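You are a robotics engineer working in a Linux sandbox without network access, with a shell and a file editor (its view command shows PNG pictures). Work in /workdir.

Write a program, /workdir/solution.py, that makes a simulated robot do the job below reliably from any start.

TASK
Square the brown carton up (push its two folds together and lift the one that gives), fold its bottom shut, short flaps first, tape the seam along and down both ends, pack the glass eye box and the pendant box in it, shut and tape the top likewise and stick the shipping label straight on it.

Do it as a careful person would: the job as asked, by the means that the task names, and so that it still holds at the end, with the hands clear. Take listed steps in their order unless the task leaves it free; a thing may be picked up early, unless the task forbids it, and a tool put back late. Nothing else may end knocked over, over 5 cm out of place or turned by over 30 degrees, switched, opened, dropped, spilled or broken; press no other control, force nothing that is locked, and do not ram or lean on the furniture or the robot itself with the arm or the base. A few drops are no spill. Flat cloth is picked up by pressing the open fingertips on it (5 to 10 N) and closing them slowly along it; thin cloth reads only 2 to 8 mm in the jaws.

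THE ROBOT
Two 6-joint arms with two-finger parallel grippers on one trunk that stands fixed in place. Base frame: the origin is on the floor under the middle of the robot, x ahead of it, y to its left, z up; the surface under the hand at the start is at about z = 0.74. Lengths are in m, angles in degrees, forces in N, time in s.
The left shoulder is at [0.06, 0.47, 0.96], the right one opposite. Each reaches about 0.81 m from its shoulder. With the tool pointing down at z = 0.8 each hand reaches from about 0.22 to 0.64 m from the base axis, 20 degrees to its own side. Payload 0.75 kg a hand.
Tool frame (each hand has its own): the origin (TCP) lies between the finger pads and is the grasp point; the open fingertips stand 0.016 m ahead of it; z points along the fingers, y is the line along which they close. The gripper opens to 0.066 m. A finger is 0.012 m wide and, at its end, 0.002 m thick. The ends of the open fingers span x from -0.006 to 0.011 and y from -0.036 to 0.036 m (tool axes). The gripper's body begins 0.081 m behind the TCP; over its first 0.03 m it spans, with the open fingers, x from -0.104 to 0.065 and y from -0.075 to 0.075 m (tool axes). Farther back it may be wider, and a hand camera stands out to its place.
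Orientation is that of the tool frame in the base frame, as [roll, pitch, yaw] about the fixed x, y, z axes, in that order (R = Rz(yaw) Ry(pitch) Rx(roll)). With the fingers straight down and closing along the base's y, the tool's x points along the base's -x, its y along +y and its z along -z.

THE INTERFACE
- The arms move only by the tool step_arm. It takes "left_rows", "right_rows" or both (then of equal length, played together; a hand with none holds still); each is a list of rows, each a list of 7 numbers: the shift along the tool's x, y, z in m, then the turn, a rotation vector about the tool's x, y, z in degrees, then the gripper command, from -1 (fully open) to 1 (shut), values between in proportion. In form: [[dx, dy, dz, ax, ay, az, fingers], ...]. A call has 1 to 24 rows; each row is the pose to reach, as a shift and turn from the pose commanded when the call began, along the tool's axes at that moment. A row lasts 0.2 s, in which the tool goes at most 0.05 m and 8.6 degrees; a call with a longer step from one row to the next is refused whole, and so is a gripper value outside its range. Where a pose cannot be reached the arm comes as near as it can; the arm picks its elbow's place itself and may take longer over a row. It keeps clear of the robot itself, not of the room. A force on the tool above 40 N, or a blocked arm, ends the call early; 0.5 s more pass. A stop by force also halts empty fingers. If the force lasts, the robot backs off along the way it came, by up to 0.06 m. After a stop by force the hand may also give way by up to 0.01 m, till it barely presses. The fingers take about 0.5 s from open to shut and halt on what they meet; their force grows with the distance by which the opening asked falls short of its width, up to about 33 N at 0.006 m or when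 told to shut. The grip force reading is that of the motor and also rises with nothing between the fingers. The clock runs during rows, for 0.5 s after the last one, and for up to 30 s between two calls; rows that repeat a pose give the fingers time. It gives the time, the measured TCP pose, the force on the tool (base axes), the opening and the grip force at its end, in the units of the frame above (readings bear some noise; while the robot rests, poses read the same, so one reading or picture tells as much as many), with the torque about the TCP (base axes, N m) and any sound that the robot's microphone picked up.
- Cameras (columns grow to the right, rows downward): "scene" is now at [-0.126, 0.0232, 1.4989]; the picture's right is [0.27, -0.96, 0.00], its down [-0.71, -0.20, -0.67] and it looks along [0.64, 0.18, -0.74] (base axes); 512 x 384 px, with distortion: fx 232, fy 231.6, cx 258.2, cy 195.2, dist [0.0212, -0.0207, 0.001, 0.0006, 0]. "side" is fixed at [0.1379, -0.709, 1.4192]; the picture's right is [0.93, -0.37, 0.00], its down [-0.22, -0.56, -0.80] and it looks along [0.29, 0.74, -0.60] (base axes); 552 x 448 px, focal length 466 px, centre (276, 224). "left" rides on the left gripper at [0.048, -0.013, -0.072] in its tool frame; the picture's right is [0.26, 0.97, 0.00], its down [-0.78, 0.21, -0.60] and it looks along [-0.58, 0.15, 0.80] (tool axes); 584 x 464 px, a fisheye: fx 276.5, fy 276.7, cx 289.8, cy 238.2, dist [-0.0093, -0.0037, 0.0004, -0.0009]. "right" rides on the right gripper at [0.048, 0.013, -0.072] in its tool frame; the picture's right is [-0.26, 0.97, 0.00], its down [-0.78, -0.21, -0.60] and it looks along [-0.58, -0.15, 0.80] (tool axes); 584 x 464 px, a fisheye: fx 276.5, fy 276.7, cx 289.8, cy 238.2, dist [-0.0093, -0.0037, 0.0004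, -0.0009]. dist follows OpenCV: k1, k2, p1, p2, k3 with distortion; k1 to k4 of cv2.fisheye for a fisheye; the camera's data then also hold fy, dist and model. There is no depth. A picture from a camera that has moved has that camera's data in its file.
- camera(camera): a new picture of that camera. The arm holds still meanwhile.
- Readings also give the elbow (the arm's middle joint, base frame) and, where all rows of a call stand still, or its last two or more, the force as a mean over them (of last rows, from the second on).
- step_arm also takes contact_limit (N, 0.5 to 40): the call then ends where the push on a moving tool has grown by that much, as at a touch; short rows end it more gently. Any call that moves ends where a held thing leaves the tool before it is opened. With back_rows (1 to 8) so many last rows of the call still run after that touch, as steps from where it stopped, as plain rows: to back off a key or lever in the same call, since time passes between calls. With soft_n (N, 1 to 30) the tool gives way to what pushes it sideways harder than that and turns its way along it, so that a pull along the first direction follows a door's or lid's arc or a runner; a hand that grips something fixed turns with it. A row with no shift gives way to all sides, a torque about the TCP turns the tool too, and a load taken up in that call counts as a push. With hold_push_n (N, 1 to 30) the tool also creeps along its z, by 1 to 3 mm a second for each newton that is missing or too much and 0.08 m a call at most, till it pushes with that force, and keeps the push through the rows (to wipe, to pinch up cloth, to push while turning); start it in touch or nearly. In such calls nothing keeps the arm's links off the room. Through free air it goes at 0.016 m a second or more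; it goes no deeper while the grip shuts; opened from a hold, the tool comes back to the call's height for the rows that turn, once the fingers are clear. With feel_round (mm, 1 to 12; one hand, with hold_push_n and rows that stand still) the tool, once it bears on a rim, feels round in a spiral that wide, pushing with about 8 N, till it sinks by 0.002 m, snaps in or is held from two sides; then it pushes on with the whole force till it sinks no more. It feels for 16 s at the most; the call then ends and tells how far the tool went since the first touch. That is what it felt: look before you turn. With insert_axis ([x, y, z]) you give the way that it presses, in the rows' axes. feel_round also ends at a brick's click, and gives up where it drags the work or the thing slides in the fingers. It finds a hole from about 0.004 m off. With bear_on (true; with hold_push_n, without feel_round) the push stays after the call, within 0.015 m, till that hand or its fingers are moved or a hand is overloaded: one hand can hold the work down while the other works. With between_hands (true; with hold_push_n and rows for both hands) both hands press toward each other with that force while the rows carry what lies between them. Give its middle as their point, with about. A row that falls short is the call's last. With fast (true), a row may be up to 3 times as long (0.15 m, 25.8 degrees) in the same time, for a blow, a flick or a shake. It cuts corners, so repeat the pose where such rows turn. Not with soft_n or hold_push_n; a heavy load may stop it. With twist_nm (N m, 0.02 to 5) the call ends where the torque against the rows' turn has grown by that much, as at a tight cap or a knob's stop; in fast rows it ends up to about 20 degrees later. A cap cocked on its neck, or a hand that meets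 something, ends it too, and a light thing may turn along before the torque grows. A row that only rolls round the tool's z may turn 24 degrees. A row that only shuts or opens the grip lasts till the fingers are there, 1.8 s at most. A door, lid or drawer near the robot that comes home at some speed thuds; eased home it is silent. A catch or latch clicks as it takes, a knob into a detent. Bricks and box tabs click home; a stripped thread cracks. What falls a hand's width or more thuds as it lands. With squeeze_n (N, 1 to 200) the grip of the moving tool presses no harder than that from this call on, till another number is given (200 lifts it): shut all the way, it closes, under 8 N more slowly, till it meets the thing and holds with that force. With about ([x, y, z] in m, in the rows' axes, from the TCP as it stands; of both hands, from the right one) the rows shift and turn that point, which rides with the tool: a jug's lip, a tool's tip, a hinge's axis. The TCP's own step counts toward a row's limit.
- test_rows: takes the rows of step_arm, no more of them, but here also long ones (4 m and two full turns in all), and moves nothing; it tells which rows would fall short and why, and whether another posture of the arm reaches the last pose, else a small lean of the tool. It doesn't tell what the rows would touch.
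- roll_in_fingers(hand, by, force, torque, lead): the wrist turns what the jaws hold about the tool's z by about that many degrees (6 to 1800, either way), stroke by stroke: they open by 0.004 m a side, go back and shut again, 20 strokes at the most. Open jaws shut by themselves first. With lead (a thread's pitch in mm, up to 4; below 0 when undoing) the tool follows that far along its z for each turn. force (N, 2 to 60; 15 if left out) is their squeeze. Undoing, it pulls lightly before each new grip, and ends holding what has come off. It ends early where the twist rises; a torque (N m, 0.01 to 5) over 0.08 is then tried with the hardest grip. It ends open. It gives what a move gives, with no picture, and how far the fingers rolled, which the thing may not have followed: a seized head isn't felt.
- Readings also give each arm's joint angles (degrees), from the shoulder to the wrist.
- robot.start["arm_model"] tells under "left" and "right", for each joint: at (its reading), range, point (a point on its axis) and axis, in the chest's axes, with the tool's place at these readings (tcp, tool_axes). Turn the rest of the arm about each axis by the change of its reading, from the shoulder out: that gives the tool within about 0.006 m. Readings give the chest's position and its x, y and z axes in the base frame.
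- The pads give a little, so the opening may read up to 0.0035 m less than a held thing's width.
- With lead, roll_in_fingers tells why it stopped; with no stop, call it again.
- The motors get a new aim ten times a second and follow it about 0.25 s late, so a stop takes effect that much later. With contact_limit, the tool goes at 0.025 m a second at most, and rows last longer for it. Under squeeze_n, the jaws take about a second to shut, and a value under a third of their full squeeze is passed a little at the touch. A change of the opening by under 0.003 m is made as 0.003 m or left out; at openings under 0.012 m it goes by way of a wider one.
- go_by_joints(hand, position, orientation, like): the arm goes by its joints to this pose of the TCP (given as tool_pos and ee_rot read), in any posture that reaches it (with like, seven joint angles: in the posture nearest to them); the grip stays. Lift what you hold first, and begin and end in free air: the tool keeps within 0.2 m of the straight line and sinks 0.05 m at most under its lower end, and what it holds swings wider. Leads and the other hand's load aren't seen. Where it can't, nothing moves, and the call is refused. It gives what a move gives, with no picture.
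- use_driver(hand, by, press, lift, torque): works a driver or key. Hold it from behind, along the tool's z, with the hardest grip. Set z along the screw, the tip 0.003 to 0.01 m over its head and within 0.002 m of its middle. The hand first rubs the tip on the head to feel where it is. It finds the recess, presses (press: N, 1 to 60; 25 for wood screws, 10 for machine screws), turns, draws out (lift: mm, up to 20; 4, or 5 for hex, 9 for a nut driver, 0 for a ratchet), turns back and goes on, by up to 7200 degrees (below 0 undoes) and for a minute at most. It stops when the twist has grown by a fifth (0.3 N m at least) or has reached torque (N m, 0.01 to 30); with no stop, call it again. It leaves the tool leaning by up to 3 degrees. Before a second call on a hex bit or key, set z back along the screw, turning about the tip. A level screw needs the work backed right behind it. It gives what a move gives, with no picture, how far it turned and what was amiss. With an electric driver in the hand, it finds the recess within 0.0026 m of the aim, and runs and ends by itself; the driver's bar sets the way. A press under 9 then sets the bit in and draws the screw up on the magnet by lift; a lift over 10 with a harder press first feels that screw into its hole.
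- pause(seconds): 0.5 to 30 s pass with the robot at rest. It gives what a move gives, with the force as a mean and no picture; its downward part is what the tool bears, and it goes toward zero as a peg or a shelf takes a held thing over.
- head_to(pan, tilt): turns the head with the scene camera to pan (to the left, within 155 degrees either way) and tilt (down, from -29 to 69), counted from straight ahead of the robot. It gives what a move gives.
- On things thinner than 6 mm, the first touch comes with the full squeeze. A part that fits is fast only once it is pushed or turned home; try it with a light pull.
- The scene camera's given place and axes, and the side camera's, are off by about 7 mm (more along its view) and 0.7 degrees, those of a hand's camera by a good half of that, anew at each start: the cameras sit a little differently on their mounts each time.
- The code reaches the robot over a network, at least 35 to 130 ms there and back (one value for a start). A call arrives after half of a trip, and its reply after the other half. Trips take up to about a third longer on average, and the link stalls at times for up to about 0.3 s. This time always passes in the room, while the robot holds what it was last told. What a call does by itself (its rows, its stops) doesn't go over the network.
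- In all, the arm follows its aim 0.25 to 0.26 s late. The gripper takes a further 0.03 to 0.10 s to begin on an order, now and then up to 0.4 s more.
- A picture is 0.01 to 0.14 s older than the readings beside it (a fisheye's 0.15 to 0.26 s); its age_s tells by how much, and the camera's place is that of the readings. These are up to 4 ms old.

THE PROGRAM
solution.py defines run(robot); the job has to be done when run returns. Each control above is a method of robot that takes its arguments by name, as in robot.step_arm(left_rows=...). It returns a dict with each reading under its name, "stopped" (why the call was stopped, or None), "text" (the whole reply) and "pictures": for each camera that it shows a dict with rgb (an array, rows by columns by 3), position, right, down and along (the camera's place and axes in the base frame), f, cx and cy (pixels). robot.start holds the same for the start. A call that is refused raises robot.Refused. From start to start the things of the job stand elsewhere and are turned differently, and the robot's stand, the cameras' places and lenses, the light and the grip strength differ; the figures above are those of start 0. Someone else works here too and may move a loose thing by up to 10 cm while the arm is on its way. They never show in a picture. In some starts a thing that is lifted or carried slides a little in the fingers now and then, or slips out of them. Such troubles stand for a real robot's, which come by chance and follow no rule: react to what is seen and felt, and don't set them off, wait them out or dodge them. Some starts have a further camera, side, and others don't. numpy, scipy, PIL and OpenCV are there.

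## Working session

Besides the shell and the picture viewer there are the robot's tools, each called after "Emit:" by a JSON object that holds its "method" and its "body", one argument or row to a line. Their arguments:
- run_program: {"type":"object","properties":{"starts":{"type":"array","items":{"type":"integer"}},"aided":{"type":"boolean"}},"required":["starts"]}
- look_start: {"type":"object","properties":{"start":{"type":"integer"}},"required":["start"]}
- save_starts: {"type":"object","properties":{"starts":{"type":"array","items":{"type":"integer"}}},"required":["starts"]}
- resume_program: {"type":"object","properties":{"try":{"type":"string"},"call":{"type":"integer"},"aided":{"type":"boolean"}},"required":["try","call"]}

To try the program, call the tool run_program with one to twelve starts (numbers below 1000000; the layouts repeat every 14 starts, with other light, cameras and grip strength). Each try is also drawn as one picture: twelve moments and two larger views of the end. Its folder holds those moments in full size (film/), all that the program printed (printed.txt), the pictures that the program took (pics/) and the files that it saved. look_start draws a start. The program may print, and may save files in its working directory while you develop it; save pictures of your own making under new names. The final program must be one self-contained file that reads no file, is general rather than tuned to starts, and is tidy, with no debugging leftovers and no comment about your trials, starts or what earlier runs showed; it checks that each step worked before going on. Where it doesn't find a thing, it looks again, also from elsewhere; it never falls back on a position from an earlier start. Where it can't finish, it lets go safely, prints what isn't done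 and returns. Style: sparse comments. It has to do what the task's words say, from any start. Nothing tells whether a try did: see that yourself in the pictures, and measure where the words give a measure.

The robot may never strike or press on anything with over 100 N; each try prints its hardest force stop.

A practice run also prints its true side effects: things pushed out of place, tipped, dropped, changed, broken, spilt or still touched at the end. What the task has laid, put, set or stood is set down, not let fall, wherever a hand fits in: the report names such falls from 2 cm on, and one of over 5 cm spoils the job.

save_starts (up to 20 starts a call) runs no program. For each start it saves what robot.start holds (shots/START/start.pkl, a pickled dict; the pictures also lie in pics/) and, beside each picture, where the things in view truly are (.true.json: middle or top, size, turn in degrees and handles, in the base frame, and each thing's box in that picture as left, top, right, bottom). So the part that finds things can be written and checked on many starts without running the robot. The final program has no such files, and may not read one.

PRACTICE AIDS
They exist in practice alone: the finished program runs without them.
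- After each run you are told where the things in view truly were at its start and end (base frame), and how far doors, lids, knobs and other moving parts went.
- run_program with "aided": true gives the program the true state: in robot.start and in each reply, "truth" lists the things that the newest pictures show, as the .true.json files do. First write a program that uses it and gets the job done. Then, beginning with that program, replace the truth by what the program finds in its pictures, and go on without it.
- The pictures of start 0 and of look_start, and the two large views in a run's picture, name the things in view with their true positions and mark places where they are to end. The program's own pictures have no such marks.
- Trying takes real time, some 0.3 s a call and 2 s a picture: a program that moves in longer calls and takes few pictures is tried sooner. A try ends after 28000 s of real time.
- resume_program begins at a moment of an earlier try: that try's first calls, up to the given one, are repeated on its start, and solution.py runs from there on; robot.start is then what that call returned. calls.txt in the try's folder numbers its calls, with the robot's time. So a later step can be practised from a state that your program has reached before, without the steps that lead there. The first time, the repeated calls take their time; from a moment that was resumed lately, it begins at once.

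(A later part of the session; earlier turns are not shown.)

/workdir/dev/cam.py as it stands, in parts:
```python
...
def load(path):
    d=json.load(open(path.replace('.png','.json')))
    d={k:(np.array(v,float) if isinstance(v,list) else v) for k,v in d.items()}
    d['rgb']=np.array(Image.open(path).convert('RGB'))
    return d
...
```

View /workdir/tmp/m.png

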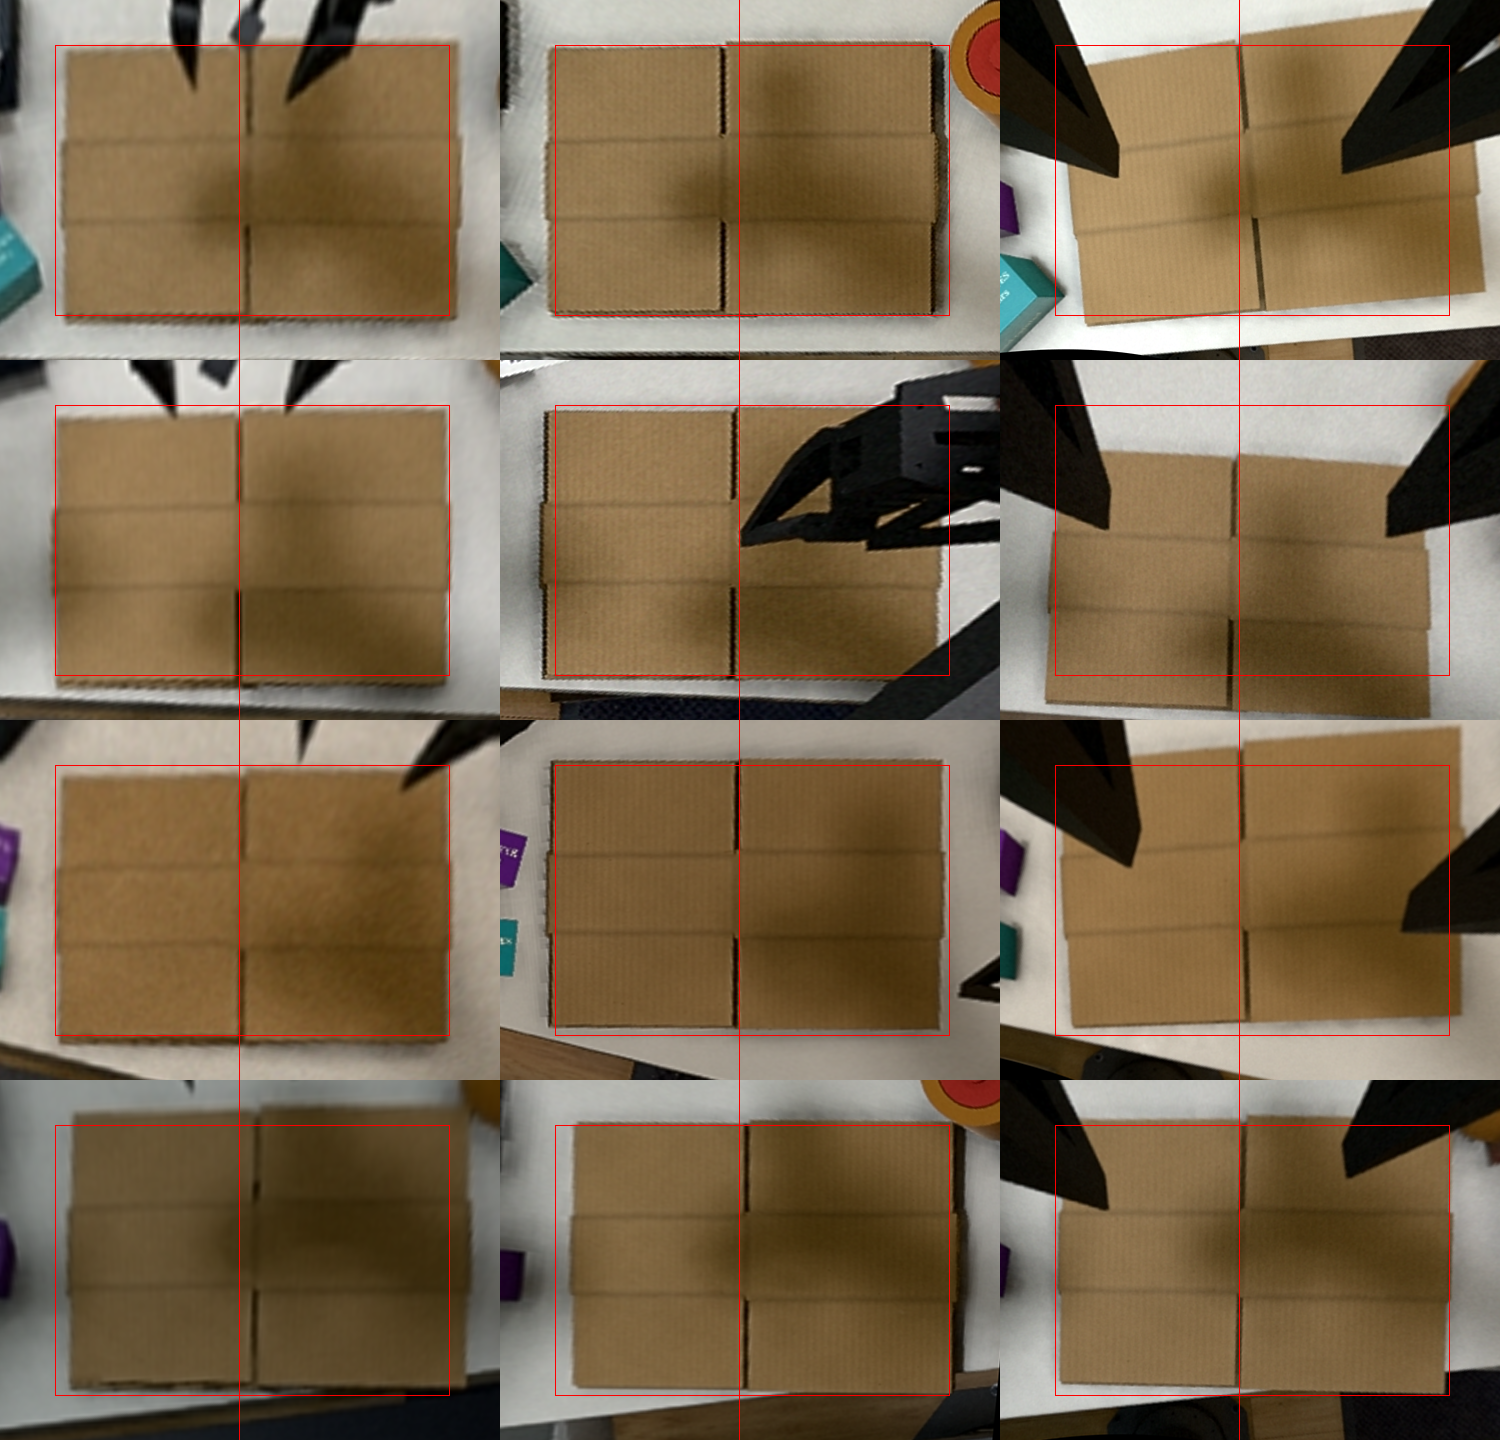

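```bash
cd /workdir; pip list 2>/dev/null | head -30; python3 --version; cat > tmp/a.py <<'EOF'
import pickle,numpy as np
from scipy.spatial.transform import Rotation as Rot
np.set_printoptions(precision=4,suppress=True)
for s in (0,2,5):
  st=pickle.load(open(f'/workdir/shots/{s}/start.pkl','rb'))
  for h in ('left','right'):
    m=st['arm_model'][h]
    P=np.array(m['point']);A=np.array(m['axis']);tcp=np.array(m['tcp']);T=np.array(m['tool_axes'])
    q=np.array(m['at'])
    # undo to zero
    P=P.copy();A=A.copy();T=T.copy()
    for i in range(7):
        if not A[i].any(): continue
        R=Rot.from_rotvec(-A[i]/np.linalg.norm(A[i])*np.radians(q[i])).as_matrix()
        P[i+1:]=(P[i+1:]-P[i])@R.T+P[i]; A[i+1:]=A[i+1:]@R.T; tcp=R@(tcp-P[i])+P[i]; T=T@R.T
    print(s,h);print(np.c_[P,A]);print(tcp);print(T)
EOF
python3 tmp/a.py | head -56
```

```text
Python 3.13.15
0 left
[[ 0.06    0.47   -0.048   0.      0.     -1.    ]
 [ 0.06    0.47   -0.     -0.      0.9999  0.    ]
 [ 0.06    0.47   -0.      0.      0.      0.    ]
 [ 0.1195  0.47    0.3    -0.      0.9999 -0.    ]
 [ 0.1195  0.47    0.5     0.     -0.     -1.    ]
 [ 0.1196  0.47    0.6    -0.0001  1.     -0.    ]
 [ 0.1195  0.47    0.7047  0.0001 -0.     -1.    ]]
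[0.1194 0.47   0.7997]
[[ 1.     -0.0007  0.0009]
 [ 0.0007  1.     -0.0001]
 [-0.0009  0.      1.    ]]
0 right
[[ 0.06   -0.47   -0.0481  0.      0.      1.    ]
 [ 0.06   -0.47    0.      0.      1.      0.    ]
 [ 0.06   -0.47    0.      0.      0.      0.    ]
 [ 0.1195 -0.47    0.3     0.      1.     -0.    ]
 [ 0.1196 -0.47    0.5     0.0001 -0.      1.    ]
 [ 0.1196 -0.47    0.6     0.0002  1.      0.    ]
 [ 0.1196 -0.47    0.7047  0.0001  0.      1.    ]]
[ 0.1195 -0.47    0.7998]
[[ 1.      0.0007  0.0007]
 [-0.0006  1.      0.0001]
 [-0.0007 -0.      1.    ]]
2 left
[[ 0.06    0.47   -0.0481  0.      0.     -1.    ]
 [ 0.06    0.47    0.      0.0001  1.      0.    ]
 [ 0.06    0.47    0.      0.      0.      0.    ]
 [ 0.1195  0.47    0.3     0.0001  1.      0.    ]
 [ 0.1196  0.47    0.5    -0.0001 -0.     -1.    ]
 [ 0.1196  0.47    0.6     0.      1.     -0.    ]
 [ 0.1196  0.47    0.7048 -0.0001  0.     -1.    ]]
[0.1195 0.47   0.7998]
[[ 1.     -0.0008  0.0007]
 [ 0.0008  1.      0.    ]
 [-0.0007 -0.      1.    ]]
2 right
[[ 0.06   -0.47   -0.048   0.      0.      1.    ]
 [ 0.06   -0.47    0.      0.0001  1.      0.    ]
 [ 0.06   -0.47    0.      0.      0.      0.    ]
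 [ 0.1196 -0.47    0.3     0.0001  1.     -0.    ]
 [ 0.1197 -0.47    0.5    -0.0001 -0.      1.    ]
 [ 0.1197 -0.4701  0.6     0.0002  1.      0.    ]
 [ 0.1197 -0.47    0.7047 -0.0001  0.0001  1.    ]]
[ 0.1196 -0.47    0.7997]
[[ 1.      0.0006  0.0009]
 [-0.0005  1.      0.    ]
 [-0.0009  0.0001  1.    ]]
5 left
[[ 0.06    0.47   -0.048   0.      0.     -1.    ]
 [ 0.06    0.47    0.     -0.0001  1.0001  0.    ]
 [ 0.06    0.47    0.      0.      0.      0.    ]
 [ 0.1195  0.47    0.3    -0.0001  1.0001 -0.    ]
 [ 0.1195  0.47    0.5     0.0001 -0.     -1.    ]
 [ 0.1195  0.47    0.6001 -0.0001  1.      0.    ]
 [ 0.1194  0.47    0.7049  0.0001 -0.     -1.    ]]
```

```bash
cd /workdir; cat > dev/core0.py <<'EOF'
import numpy as np, time, pickle, cv2
from scipy.spatial.transform import Rotation as Rot
np.set_printoptions(precision=4,suppress=True,linewidth=160)
X,Y,Z=np.eye(3)
SIDE={'left':1.0,'right':-1.0}
def unit(v):
    v=np.asarray(v,float); return v/np.linalg.norm(v)
def rpy(a): return Rot.from_euler('xyz', a, degrees=True).as_matrix()
def rot(axis,deg): return Rot.from_rotvec(unit(axis)*deg,degrees=True).as_matrix()
def rv(R): return Rot.from_matrix(R).as_rotvec(degrees=True)
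def frame(z, y):
    z=unit(z); y=np.array(y,float); y=unit(y-z*(y@z))
    return np.c_[np.cross(y,z),y,z]
DOWN=frame(-Z,Y)
LIM=np.array([[-175,175],[-104,70],[2,178],[-175,175],[-105,126],[-175,175.]])
def shoulder(h): return np.array([0.06,0.47*SIDE[h],0.96])
def fk(h,q):
    s=-SIDE[h]
    R1=rot(Z,s*q[0]); R2=R1@rot(Y,q[1]); e=shoulder(h)+R2@[0.05955,0,0.3]
    R3=R2@rot(Y,q[2]); w=e+R3@[0,0,0.3]
    R=R3@rot(Z,s*q[3])@rot(Y,q[4])@rot(Z,s*q[5])
    return w+0.1997*R[:,2],R,e,w
def ik(h,p,R,near=None):
    s=-SIDE[h]; w=np.asarray(p)-0.1997*R[:,2]-shoulder(h)
    a=np.hypot(0.05955,0.3); off=np.arctan2(0.05955,0.3); d=np.linalg.norm(w)
    c=(d*d-a*a-0.09)/(2*a*0.3)
    if abs(c)>1: return None
    b=np.arccos(c); r=np.hypot(w[0],w[1])
    q2=np.arctan2(r,w[2])-np.arctan2(0.3*np.sin(b),a+0.3*np.cos(b))-off; q4=b+off
    az=np.arctan2(w[1],w[0])
    M=(rot(Z,np.degrees(az))@rot(Y,np.degrees(q2+q4))).T@R
    t=np.arccos(np.clip(M[2,2],-1,1)); u=np.arctan2(M[1,2],M[0,2]); v=np.arctan2(M[2,1],-M[2,0])
    wrap=lambda x:(x+180)%360-180
    out=[]
    for f in (0,1):
        q=np.degrees([s*az,q2,q4,s*(u+f*np.pi),t*(1-2*f),s*(v+f*np.pi)]); q[[3,5]]=wrap(q[[3,5]])
        if near is not None: q[[3,5]]=near[[3,5]]+wrap(q[[3,5]]-near[[3,5]])
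        out.append(q)
    if near is None: return out[0] if abs(out[0][3])<120 else out[1]
    return min(out,key=lambda q:np.abs(q-near).sum())
def margin(q): return -99 if q is None else min((q-LIM[:,0]).min(),(LIM[:,1]-q).min())
class Bot:
    def __init__(s, robot):
        s.r=robot; s.o=robot.start
        s.p={h:np.array(s.o[h+'_tool_pos']) for h in SIDE}
        s.R={h:rpy(s.o[h+'_ee_rot']) for h in SIDE}
        s.g={h:-1 for h in SIDE}
        s.v=True
    def pos(s,h): return np.array(s.o[h+'_tool_pos'])
    def ori(s,h): return rpy(s.o[h+'_ee_rot'])
    def F(s,h): return np.array(s.o[h+'_ft_force'])
    def q(s,h): return np.delete(s.o[h+'_joint angles'],2)
    def play(s,paths,**kw):
        n=max(len(v) for v in paths.values())
        paths={h:list(v)+[v[-1]]*(n-len(v)) for h,v in paths.items()}
        for i in range(0,n,24):
            rows={h+'_rows':[[*(s.R[h].T@(p-s.p[h])),*rv(s.R[h].T@R),g] for p,R,g in v[i:i+24]] for h,v in paths.items()}
            s.o=o=s.r.step_arm(**rows,**kw)
            for h,v in paths.items():
                s.p[h],s.R[h],s.g[h]=v[i:i+24][-1]
                if o['stopped'] or (np.linalg.norm(s.p[h]-s.pos(h))>0.04):
                    print('SYNC',h,s.p[h],o['stopped'])
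                    s.p[h],s.R[h]=s.pos(h),s.ori(h)
            extra=[l for l in o['text'].split('\n') if l.split(':')[0].split('_')[0] not in('left','right','clock','chest position','chest axes','head pan, tilt') and 'joints allow' not in l]
            if s.v:
                for h in paths: print(f"{o['clock']:.1f}",h[0],'cmd',s.p[h],'err',((s.pos(h)-s.p[h])*1000).round(1),'rerr',rv(s.ori(h)@s.R[h].T).round(1),'F',s.F(h),'w',o[h+'_width'],*extra)
            if o['stopped']: return o['stopped']
    def line(s,h,p,R,g,n):
        p0,R0=s.p[h],s.R[h]; w=rv(R@R0.T)
        return [(p0+(p-p0)*i/n,Rot.from_rotvec(w*i/n,degrees=True).as_matrix()@R0,g) for i in range(1,n+1)]
    def go(s,step=0.04,turn=8,hold=0,kw={},**t):
        T={};n=1
        for h,a in t.items():
            a=tuple(a)+(None,)*(3-len(a))
            p=s.p[h] if a[0] is None else np.array(a[0],float); R=s.R[h] if a[1] is None else a[1]; g=s.g[h] if a[2] is None else a[2]
            T[h]=(p,R,g); n=max(n,int(np.ceil(max(np.linalg.norm(p-s.p[h])/step,np.linalg.norm(rv(R@s.R[h].T))/turn))))
        return s.play({h:s.line(h,*T[h],n)+[T[h]]*hold for h in T},**kw)
    def move(s,h,p=None,R=None,g=None,step=0.04,turn=8,hold=0,**kw):
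        return s.go(step,turn,hold,kw,**{h:(p,R,g)})
    def look(s,c):
        o=s.r.camera(camera=c); s.t=o.get('truth'); return o['pictures'][c]
    def truth(s):
        return {t['name']:t for t in s.o.get('truth',[])}
    def show(s,tag=''):
        T=s.truth(); c=T.get('brown carton')
        print('TRUTH',tag,c and (c['centre'],c['yaw'],c['tilt']),{n.replace('brown carton ','').replace(' flap',''):t['now'] for n,t in T.items() if 'now' in t})
EOF
cat > dev/e1.py <<'EOF'
def run(robot):
    import os
    print(os.getcwd(), os.path.exists('/workdir/dev/core0.py'))
    b=Bot(robot); b.v=False
    T=b.truth(); c=np.array(T['brown carton']['centre']); a=T['brown carton']['yaw']
    c=c+rot(Z,a)@[0.092,0,0]
    rng=np.random.default_rng(1); data=[]
    b.go(left=([0.3,0.35,1.05],DOWN),right=([0.3,-0.35,1.05],DOWN))
    data.append(('scene',b.look('scene'),b.o))
    for h in ('right','left'):
        s=SIDE[h]; k=0
        while k<16:
            tilt=rng.uniform(0,75); az=rng.uniform(-30,120)*-s; roll=rng.uniform(-150,150)
            R=rot(Z,az)@rot(Y,-tilt)@DOWN@rot(Z,roll)
            al=R@[-0.58,0.15*s,0.8]
            if al[2]>-0.55: continue
            cam=c-al*rng.uniform(0.25,0.36)+rng.normal(0,0.04,3)
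            p=cam-R@[0.048,-0.013*s,-0.072]
            q=ik(h,p,R)
            if margin(q)<8 or p[2]<0.90 or p[0]>0.55 or p[0]<0.25 or abs(q[4])<15 or abs(q[3])>100: continue
            # check straight path
            ok=True; qq=b.q(h)
            for pp,RR,g in b.line(h,p,R,-1,30):
                q2=ik(h,pp,RR,qq)
                if margin(q2)<3 or np.abs(q2-qq).max()>20: ok=False;break
                qq=q2
            if not ok: continue
            b.move(h,p,R,hold=1); k+=1
            data.append((h,b.look(h),{k_:v for k_,v in b.o.items() if k_ not in('truth','pictures')},p,R))
            print(h,qq.round(0),b.q(h),((b.pos(h)-p)*1000).round(1),rv(b.ori(h)@R.T).round(1))
        b.move(h,b.p[h]+[0,0,0.03])
        robot.go_by_joints(hand=h,position=[0.3,0.35*s,1.05],orientation=[180,0,180],like=[30,0,0,90,0,90,30])
    pickle.dump((T,data),open('cal.pkl','wb'))
EOF
cat dev/core0.py dev/e1.py > solution.py
```

```text
(no output)
```

Emit:
{"method": "run_program", "body": {
  "starts": [0,1,3],
  "aided": true
}}

```text
start 0: the program ran to its end; ended at 120 s after 70 calls; force stops 0; side effects: none; picture: runs/003_start0/film.png
truly, at the start (base frame, m): brown carton middle [0.412, -0.028, 0.742], turned -90.0 degrees; glass eye box middle [0.297, 0.156, 0.765], turned -52.0 degrees; brown carton inside top [0.375, -0.028, 0.836], turned -90.0 degrees; pendant box middle [0.402, 0.206, 0.76], turned 94.0 degrees; shipping label middle [0.51, 0.18, 0.815], turned -90.0 degrees; brown carton left bottom flap middle [0.326, -0.015, 0.749], turned to 0.0 degrees (shut 90.0, open 0.0); brown carton front bottom flap middle [0.322, -0.028, 0.742], turned to 0.0 degrees (shut 90.0, open 0.0); brown carton left wall middle [0.412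, -0.015, 0.749], turned to 2.0 degrees (shut 90.0, open 0.0); brown carton back bottom flap middle [0.322, -0.212, 0.752], turned to 0.0 degrees (shut 90.0, open 0.0); brown carton back wall middle [0.412, -0.212, 0.752], turned to 178.0 degrees (shut 90.0, open 0.0); brown carton right bottom flap middle [0.326, -0.225, 0.745], turned to -0.0 degrees (shut 90.0, open 0.0); brown carton left top flap middle [0.498, -0.015, 0.749], turned to 0.0 degrees (shut 90.0, open 0.0); brown carton front top flap middle [0.502, -0.028, 0.742], turned to 0.0 degrees (shut 90.0, open 0.0); brown carton right wall middle [0.412, -0.225, 0.745], turned to 2.0 degrees (shut 90.0, open 0.0); brown carton back top flap middle [0.502, -0.212, 0.752], turned to 0.0 degrees (shut 90.0, open 0.0); brown carton right top flap middle [0.498, -0.225, 0.745], turned to -0.0 degrees (shut 90.0, open 0.0)
truly, at the end (base frame, m): glass eye box middle [0.297, 0.156, 0.765], turned -52.0 degrees; brown carton inside top [0.375, -0.028, 0.836], turned -90.0 degrees; pendant box middle [0.402, 0.206, 0.76], turned 94.0 degrees; shipping label middle [0.51, 0.18, 0.815], turned -90.0 degrees; brown carton back bottom flap middle [0.322, -0.212, 0.752], turned to 0.0 degrees (shut 90.0, open 0.0); brown carton right bottom flap middle [0.326, -0.225, 0.745], turned to -0.0 degrees (shut 90.0, open 0.0); brown carton back wall middle [0.412, -0.212, 0.752], turned to 178.0 degrees (shut 90.0, open 0.0); brown carton right wall middle [0.412, -0.225, 0.745], turned to 2.0 degrees (shut 90.0, open 0.0); red tape gun middle [0.474, -0.426, 0.769], turned 10.0 degrees; brown carton right top flap middle [0.498, -0.225, 0.745], turned to -0.0 degrees (shut 90.0, open 0.0); brown carton back top flap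 middle [0.502, -0.212, 0.752], turned to 0.0 degrees (shut 90.0, open 0.0); label feeder middle [0.536, 0.18, 0.777], turned -90.0 degrees; brown carton front bottom flap middle [0.322, -0.028, 0.742], turned to 0.0 degrees (shut 90.0, open 0.0); brown carton left bottom flap middle [0.326, -0.015, 0.749], turned to 0.0 degrees (shut 90.0, open 0.0)
truly, parts that move: brown carton left bottom flap turns from 90 (shut) to 0 (open) degrees: 0 at the start, 0 to 0 on the way, 0 at the end; brown carton front bottom flap turns from 90 (shut) to 0 (open) degrees: 0 at the start, 0 to 0 on the way, 0 at the end; brown carton left wall turns from 90 (shut) to 0 (open) degrees: 2 at the start, 2 to 2 on the way, 2 at the end; brown carton back bottom flap turns from 90 (shut) to 0 (open) degrees: 0 at the start, 0 to 0 on the way, 0 at the end; brown carton back wall turns from 90 (shut) to 0 (open) degrees: 178 at the start, 178 to 178 on the way, 178 at the end; brown carton right bottom flap turns from 90 (shut) to 0 (open) degrees: -0 at the start, -0 to -0 on the way, -0 at the end; brown carton left top flap turns from 90 (shut) to 0 (open) degrees: 0 at the start, 0 to 0 on the way, 0 at the end; brown carton front top flap turns from 90 (shut) to 0 (open) degrees: 0 at the start, 0 to 0 on the way, 0 at the end
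3] [-0.1 -6.1 -0.3] [ 0.3 -0.1 -0. ]
right [  27.   31.   74.   -0.   75. -130.] [  27.3   30.4   74.7    0.6   74.6 -129.9] [-1.8  0.6 -0.7] [ 0.6  0.3 -0.3]
right [55. 17. 88.  6. 67. 61.] [55.1 17.5 88.2  6.1 67.8 61.4] [-1.7 -0.1 -5.2] [-0.8  0.6  0.1]
right [ 34.  -0. 118.   3.  49. -47.] [ 34.6   0.  118.1   2.9  49.2 -47.1] [-0.8  2.9 -1.6] [0.2 0.4 0.3]
right [ 10.  16. 120.  82.  71.  10.] [ 10.4  16.6 120.2  82.6  71.5   9.5] [-1.3  1.5 -0.5] [0.8 0.1 0.7]
right [ 40.  10. 109.   2.  58. -51.] [ 39.8  10.3 108.6   3.   58.4 -51.7] [ 0.3  0.2 -3.1] [ 0.2  0.7 -0.3]
right [ 21.  22.  87.  11.  65. -93.] [ 21.   22.1  87.5  11.9  64.2 -93.2] [-2.   0.3 -2.7] [ 0.5  0.2 -0.1]
right [ 19.  -8. 132.  58.  55.  10.] [ 18.8  -7.6 132.4  58.9  55.2   9.3] [ 0.2  0.2 -0.1] [0.5 0.5 0. ]
left [62. 31. 70.  1. 72. 34.] [62.6 31.  70.6  0.2 72.3 34.5] [-1.1  1.9  2.3] [ 0.2 -0.2  0.1]
left [54. 25. 96. 69. 25. 41.] [54.  26.9 95.  68.1 24.9 41.7] [  2.5  -0.3 -11.9] [ 1.2  0.5 -0. ]
left [ 49.  29.  79.   0.  64. -40.] [ 48.7  31.   78.1   0.2  64.1 -40.1] [  0.9   1.  -10.3] [1.1 0.8 0.2]
left [ 43.  49.  44.  13.  75. -92.] [ 43.4  49.3  43.   12.8  75.8 -91.4] [1.6 0.6 0.4] [ 0.3 -0.2 -0. ]
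left [  82.   41.   80.  -91.   45. -106.] [  81.4   42.    79.4  -90.9   45.6 -106.8] [ 2.6 -1.7 -3.5] [ 0.4 -0.4  0.5]
left [ 70.  15. 114. -75.  38. -21.] [ 70.1  16.4 113.5 -75.6  38.4 -21.4] [-0.3 -1.2 -5.9] [ 1.2 -0.4 -0.1]
left [ 55.  41.  40. -15.  87. -95.] [ 55.2  40.8  40.7 -15.   86.3 -95.2] [ 0.1  0.5 -0. ] [ 0.1 -0.3  0.2]
left [ 61.  48.  36. -16.  86. -71.] [ 61.2  47.7  37.2 -16.3  85.9 -71.2] [-1.3  2.5 -1.1] [ 0.6  0.2 -0.4]
left [ 81.  37.  92. -85.  60. -21.] [ 80.7  36.7  91.7 -84.3  60.4 -21.5] [ 0.9 -1.7  3.4] [-0.1 -0.2  0.1]
left [ 51.  25.  84. -11.  60. -69.] [ 50.8  25.8  84.3 -11.8  60.  -69. ] [-0.7  2.6 -8.5] [0.9 0.4 0.1]
left [49. 29. 77. 48. 41. 67.] [49.  30.6 76.7 48.1 42.  66.6] [  1.5  -0.5 -12.7] [ 1.   0.7 -0.3]
left [49. 23. 94. 59. 43. 41.] [48.5 24.  93.2 58.  43.  40.9] [  1.8   0.1 -11.4] [ 1.1  0.2 -0.1]
left [59. 30. 87. 38. 29. 93.] [59.  30.  87.7 37.4 28.7 92.7] [-0.8  1.7 -2. ] [ 0.4  0.  -0.1]
left [ 72.  44.  42. -14.  54. 162.] [ 71.9  43.6  43.1 -14.2  54.1 161.8] [-3.1  0.8 -2.2] [ 0.5 -0.3 -0.3]
left [ 59.  40.  53.  21.  42. 101.] [ 59.5  41.6  52.9  20.6  41.3 101.3] [  2.2  -1.3 -14.1] [1.  0.1 0.1]
left [ 77.  33.  75. -26.  39. 148.] [ 76.8  34.9  73.7 -26.3  39.3 147.9] [  0.3  -3.3 -17. ] [ 1.3 -0.2 -0.2]

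start 1: the program ran to its end; ended at 132 s after 70 calls; force stops 0; side effects: none; picture: runs/003_start1/film.png
truly, at the start (base frame, m): brown carton middle [0.39, -0.009, 0.742], turned -88.0 degrees; glass eye box middle [0.313, 0.257, 0.765], turned 107.0 degrees; brown carton inside top [0.352, -0.01, 0.836], turned -88.0 degrees; pendant box middle [0.423, 0.271, 0.76], turned -88.0 degrees; shipping label middle [0.579, 0.175, 0.815], turned -74.0 degrees; brown carton left bottom flap middle [0.303, 0.001, 0.749], turned to 0.0 degrees (shut 90.0, open 0.0); brown carton front bottom flap middle [0.299, -0.012, 0.742], turned to 0.0 degrees (shut 90.0, open 0.0); brown carton left wall middle [0.389, 0.004, 0.749], turned to 2.0 degrees (shut 90.0, open 0.0); brown carton back bottom flap middle [0.306, -0.197, 0.752], turned to 0.0 degrees (shut 90.0, open 0.0); brown carton back wall middle [0.396, -0.193, 0.752], turned to 178.0 degrees (shut 90.0, open 0.0); brown carton left top flap middle [0.475, 0.007, 0.749], turned to 0.0 degrees (shut 90.0, open 0.0); brown carton front top flap middle [0.48, -0.005, 0.742], turned to 0.0 degrees (shut 90.0, open 0.0); brown carton back top flap middle [0.486, -0.19, 0.752], turned to 0.0 degrees (shut 90.0, open 0.0); label feeder middle [0.604, 0.182, 0.777], turned -74.0 degrees
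truly, at the end (base frame, m): brown carton middle [0.39, -0.009, 0.742], turned -88.0 degrees; glass eye box middle [0.313, 0.257, 0.765], turned 107.0 degrees; brown carton inside top [0.352, -0.01, 0.836], turned -88.0 degrees; pendant box middle [0.423, 0.271, 0.76], turned -88.0 degrees; shipping label middle [0.579, 0.175, 0.815], turned -74.0 degrees; brown carton back bottom flap middle [0.306, -0.197, 0.752], turned to 0.0 degrees (shut 90.0, open 0.0); brown carton back wall middle [0.396, -0.193, 0.752], turned to 178.0 degrees (shut 90.0, open 0.0); brown carton back top flap middle [0.486, -0.19, 0.752], turned to 0.0 degrees (shut 90.0, open 0.0); red tape gun middle [0.58, -0.384, 0.769], turned -1.0 degrees; label feeder middle [0.604, 0.182, 0.777], turned -74.0 degrees
truly, parts that move: brown carton left bottom flap turns from 90 (shut) to 0 (open) degrees: 0 at the start, 0 to 0 on the way, 0 at the end; brown carton front bottom flap turns from 90 (shut) to 0 (open) degrees: 0 at the start, 0 to 0 on the way, 0 at the end; brown carton left wall turns from 90 (shut) to 0 (open) degrees: 2 at the start, 2 to 2 on the way, 2 at the end; brown carton back bottom flap turns from 90 (shut) to 0 (open) degrees: 0 at the start, 0 to 0 on the way, 0 at the end; brown carton back wall turns from 90 (shut) to 0 (open) degrees: 178 at the start, 178 to 178 on the way, 178 at the end; brown carton left top flap turns from 90 (shut) to 0 (open) degrees: 0 at the start, 0 to 0 on the way, 0 at the end; brown carton front top flap turns from 90 (shut) to 0 (open) degrees: 0 at the start, 0 to 0 on the way, 0 at the end; brown carton back top flap turns from 90 (shut) to 0 (open) degrees: 0 at the start, 0 to 0 on the way, 0 at the end
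  1.  49. -42.] [ 39.   -0.5 118.9   1.5  49.1 -42. ] [-0.   0.9 -2.5] [-0.   0.5  0.2]
right [ 14.  14. 124.  86.  68.   9.] [ 14.1  14.7 123.3  85.7  68.6   8.8] [ 0.6  1.1 -1.3] [0.5 0.3 0.4]
right [ 44.  10. 109.   2.  58. -47.] [ 44.   10.4 108.5   2.5  58.7 -47.4] [ 0.6 -0.2 -2.8] [-0.3  0.9 -0.1]
right [ 24.  20.  90.  11.  63. -90.] [ 23.8  20.3  89.9  11.7  63.3 -90.4] [-0.6 -2.   0.5] [ 0.6  0.4 -0.1]
right [ 25. -10. 134.  60.  51.  13.] [ 23.9  -9.3 134.3  60.3  51.4  11.6] [ 1.5 -0.8 -1.1] [0.5 0.3 0.1]
right [ 69.   2. 122. -33.  49. -10.] [ 68.6   1.8 122.  -33.4  49.2  -9.9] [1.6 0.7 5. ] [ 0.8 -0.6 -0.2]
right [ 59.  30.  62.  -7.  74. 136.] [ 59.3  29.5  62.1  -6.3  74.3 136.2] [-1.5 -1.   1.9] [0.1 0.2 0.1]
right [62. 19. 95. -2. 58. 49.] [62.2 19.7 94.7 -1.8 58.3 49. ] [ 1.2 -0.3 -5.7] [-0.6  0.4 -0.2]
left [ 43.  41.  58.  14.  69. -93.] [ 43.2  41.   58.7  13.8  68.7 -93.1] [-0.1  1.7 -1.1] [0.1 0.1 0.3]
left [45. 38. 88. 86. 53. 25.] [45.4 39.3 86.8 85.3 53.4 25.3] [  0.4  -0.8 -11.2] [ 0.9  0.4 -0.3]
left [63. 59. 27. 13. 72. 78.] [62.9 60.1 23.9 12.8 73.  78.5] [ 0.6 -2.1  1.7] [-0.2 -0.2 -0.3]
left [ 46.  25.  89.  33.  24. 167.] [ 46.4  26.7  88.2  33.2  24.7 166.9] [ -0.7  -2.  -11.8] [ 0.8  1.  -0.3]
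left [49. 24. 86. 51. 39. 63.] [49.3 24.7 86.2 51.4 39.1 63. ] [ -0.4   1.4 -10.3] [0.8 1.  0.2]
left [ 54.  36.  60.  -6.  81. -65.] [ 54.4  37.6  59.1  -6.4  81.7 -64.8] [  0.7  -0.2 -11.9] [1.1 0.8 0.3]
left [ 49.  18. 101.  61.  42.  38.] [ 48.7  19.6 100.   60.5  41.8  37.8] [ 2.3 -1.1 -8.8] [ 0.9  0.3 -0.1]
left [60. 26. 95. 41. 26. 90.] [59.8 25.3 95.3 40.7 26.1 89.5] [-1.9  2.4  0.3] [ 0.3  0.1 -0.2]
left [ 73.  37.  55. -16.  49. 165.] [ 72.9  36.6  55.4 -15.9  49.2 164.9] [-0.8  0.9 -1.7] [ 0.5 -0.  -0.3]
left [60. 34. 65. 23. 37. 99.] [ 60.2  34.9  64.3  22.   36.7 100. ] [  2.2  -1.1 -10.9] [0.9 0.3 0.4]
left [ 38.  56.  29.  40.  79. 166.] [ 38.   56.6  28.4  39.3  79.3 165.7] [ 1.5  1.5 -1.1] [ 0.4 -0.2 -0. ]
left [ 39.  27. 103.  76.  57. -19.] [ 38.8  28.3 102.5  75.6  56.5 -18.2] [ 1.2 -0.3 -8.4] [0.9 0.8 0.2]
left [73. 48. 45. -3. 71. 85.] [72.7 48.4 44.6 -3.  71.6 84.9] [-0.9  0.1 -1.4] [ 0.5 -0.2 -0.2]
left [52. 23. 85. 17. 61. 26.] [52.4 24.2 84.5 16.5 60.6 26.6] [ 1.7 -0.8 -9.5] [0.8 0.4 0.4]
left [ 33.  34.  74.  68.  46. 139.] [ 32.8  35.1  74.   67.8  46.9 138.3] [  1.9   0.6 -13.2] [ 0.5  0.7 -0.5]
left [ 53.  16. 109.  75.  29.  29.] [ 52.5  16.9 108.7  74.4  29.7  28.7] [ 1.1 -0.6 -7.7] [ 0.6  0.7 -0. ]

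start 3: the program ran to its end; ended at 114 s after 70 calls; force stops 0; side effects: none; picture: runs/003_start3/film.png
truly, at the start (base frame, m): brown carton middle [0.408, -0.042, 0.742], turned -76.0 degrees; glass eye box middle [0.307, 0.154, 0.765], turned -81.0 degrees; brown carton inside top [0.372, -0.051, 0.836], turned -76.0 degrees; pendant box middle [0.402, 0.176, 0.76], turned -92.0 degrees; shipping label middle [0.559, 0.195, 0.815], turned -115.0 degrees; label feeder middle [0.583, 0.184, 0.777], turned -115.0 degrees; brown carton left bottom flap middle [0.321, -0.05, 0.749], turned to 0.0 degrees (shut 90.0, open 0.0); brown carton front bottom flap middle [0.32, -0.063, 0.742], turned to 0.0 degrees (shut 90.0, open 0.0); brown carton left wall middle [0.405, -0.03, 0.749], turned to 2.0 degrees (shut 90.0, open 0.0); brown carton back bottom flap middle [0.364, -0.243, 0.752], turned to 0.0 degrees (shut 90.0, open 0.0); brown carton back wall middle [0.451, -0.222, 0.752], turned to 178.0 degrees (shut 90.0, open 0.0); brown carton left top flap middle [0.489, -0.01, 0.749], turned to 0.0 degrees (shut 90.0, open 0.0); brown carton front top flap middle [0.495, -0.021, 0.742], turned to 0.0 degrees (shut 90.0, open 0.0); brown carton back top flap middle [0.539, -0.201, 0.752], turned to 0.0 degrees (shut 90.0, open 0.0)
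truly, at the end (base frame, m): brown carton middle [0.408, -0.042, 0.742], turned -76.0 degrees; glass eye box middle [0.307, 0.154, 0.765], turned -81.0 degrees; brown carton inside top [0.372, -0.051, 0.836], turned -76.0 degrees; pendant box middle [0.402, 0.176, 0.76], turned -92.0 degrees; shipping label middle [0.559, 0.195, 0.815], turned -115.0 degrees; brown carton back bottom flap middle [0.364, -0.243, 0.752], turned to 0.0 degrees (shut 90.0, open 0.0); brown carton back wall middle [0.451, -0.222, 0.752], turned to 178.0 degrees (shut 90.0, open 0.0); brown carton back top flap middle [0.539, -0.201, 0.752], turned to 0.0 degrees (shut 90.0, open 0.0); brown carton front bottom flap middle [0.32, -0.063, 0.742], turned to 0.0 degrees (shut 90.0, open 0.0); red tape gun middle [0.574, -0.44, 0.769], turned 9.0 degrees; brown carton left bottom flap middle [0.321, -0.05, 0.749], turned to 0.0 degrees (shut 90.0, open 0.0); label feeder middle [0.583, 0.184, 0.777], turned -115.0 degrees; brown carton left wall middle [0.405, -0.03, 0.749], turned to 2.0 degrees (shut 90.0, open 0.0)
truly, parts that move: brown carton left bottom flap turns from 90 (shut) to 0 (open) degrees: 0 at the start, 0 to 0 on the way, 0 at the end; brown carton front bottom flap turns from 90 (shut) to 0 (open) degrees: 0 at the start, 0 to 0 on the way, 0 at the end; brown carton left wall turns from 90 (shut) to 0 (open) degrees: 2 at the start, 2 to 2 on the way, 2 at the end; brown carton back bottom flap turns from 90 (shut) to 0 (open) degrees: 0 at the start, 0 to 0 on the way, 0 at the end; brown carton back wall turns from 90 (shut) to 0 (open) degrees: 178 at the start, 178 to 178 on the way, 178 at the end; brown carton left top flap turns from 90 (shut) to 0 (open) degrees: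 0 at the start, 0 to 0 on the way, 0 at the end; brown carton front top flap turns from 90 (shut) to 0 (open) degrees: 0 at the start, 0 to 0 on the way, 0 at the end; brown carton back top flap turns from 90 (shut) to 0 (open) degrees: 0 at the start, 0 to 0 on the way, 0 at the end
70.4    0.4   76.6 -132. ] [-1.8  1.1  0.5] [ 0.4  0.2 -0. ]
right [52. 17. 88.  6. 68. 59.] [52.2 18.4 87.2  6.5 68.  58.4] [ 1.2  1.5 -7. ] [-0.7  0.6  0.1]
right [ 31.   1. 116.   4.  50. -51.] [ 31.    1.7 116.4   3.7  49.5 -51.2] [-0.6  1.8 -3.6] [0.1 0.4 0.1]
right [62. 14. 85.  2. 78. 62.] [62.4 12.9 85.5  1.8 78.3 61.8] [-0.1 -3.5  1.2] [-0.2 -0.3 -0. ]
right [  8.  18. 117.  80.  72.  12.] [  8.2  17.9 116.3  80.4  72.7  11.7] [1.  2.1 4.2] [ 0.4 -0.4  0.2]
right [ 37.  11. 107.   2.  59. -54.] [ 36.9  11.7 106.8   2.9  59.  -54.5] [ 0.3  0.9 -3.6] [ 0.1  0.6 -0.3]
right [ 19.  25.  83.  11.  67. -95.] [ 19.2  24.4  83.7  11.7  66.  -94.9] [-2.8  1.2 -1.4] [0.3 0.1 0.1]
right [ 16.  -5. 130.  57.  57.   8.] [ 15.4  -5.2 129.8  57.5  57.4   7.4] [ 0.  -0.5 -1.2] [ 0.3 -0.   0.2]
left [61. 36. 63.  1. 75. 33.] [61.3 35.6 63.4  0.  75.2 33.4] [ 0.6  2.1 -2. ] [ 0.7 -0.4  0.2]
left [53. 29. 90. 65. 26. 45.] [52.9 29.9 89.8 63.6 26.5 45.6] [  2.2   2.1 -13.3] [ 1.4  0.2 -0.2]
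left [ 48.  34.  72.   1.  66. -41.] [ 48.   35.2  71.    0.1  67.3 -40.7] [  0.7   2.3 -11.4] [1.5 0.8 0.3]
left [ 43.  59.  24.  13.  85. -90.] [ 43.1  60.9  20.4  12.3  86.6 -89.3] [ 1.4 -0.3  0.5] [ 0.6 -0.3  0.1]
left [  80.   43.   76.  -90.   44. -109.] [  79.7   45.3   75.3  -90.    43.9 -109.7] [  1.    1.  -17.3] [ 1.8 -0.2  0.2]
left [ 68.  18. 110. -74.  37. -25.] [ 67.8  19.  109.5 -74.7  37.2 -24.4] [ 2.2  0.5 -7.3] [ 1.4 -0.5 -0.1]
left [ 54.  53.  18. -15.  96. -99.] [ 54.4  54.1  15.4 -15.4  97.9 -99.3] [0.9 0.1 0.6] [ 0.5 -0.5  0.1]
left [ 79.  39.  88. -84.  59. -23.] [ 78.5  38.5  88.3 -84.8  58.7 -23.4] [1.8 0.9 3. ] [-0.1 -0.2 -0.1]
left [ 50.  29.  77. -11.  63. -71.] [ 50.   29.1  78.  -11.7  62.3 -70.1] [ 0.2  3.4 -5. ] [ 0.8 -0.2  0.4]
left [48. 33. 70. 46. 44. 69.] [48.3 34.9 69.8 45.5 44.5 69.2] [  1.7   1.1 -17.1] [ 1.6  0.7 -0.4]
left [48. 26. 88. 57. 45. 43.] [47.9 27.7 87.4 56.  44.6 43.4] [  1.6  -0.2 -13.7] [1.2 0.3 0.1]
left [58. 33. 81. 36. 31. 94.] [57.9 32.9 82.4 35.4 31.1 93.9] [-1.7  3.7 -1.8] [ 0.5 -0.5 -0.3]
left [ 70.  52.  27. -12.  61. 158.] [ 70.4  52.1  27.2 -11.9  61.1 157.9] [-1.8 -0.4 -3.5] [ 0.7 -0.3 -0.4]
left [ 58.  46.  42.  20.  47. 102.] [ 58.4  47.5  41.8  19.2  46.8 102.9] [  2.2   0.1 -14.4] [1.4 0.1 0.4]
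left [70. 21. 84. -6. 50. 54.] [70.4 22.8 83.7 -6.7 50.5 54.7] [  2.1  -0.4 -11.8] [ 1.4 -0.1  0.2]
left [  43.   32.   79.   18.   33. -128.] [  43.2   31.2   78.9   17.4   33.  -127.6] [-0.4  2.3  1.3] [ 0.5 -0.3 -0. ]
```

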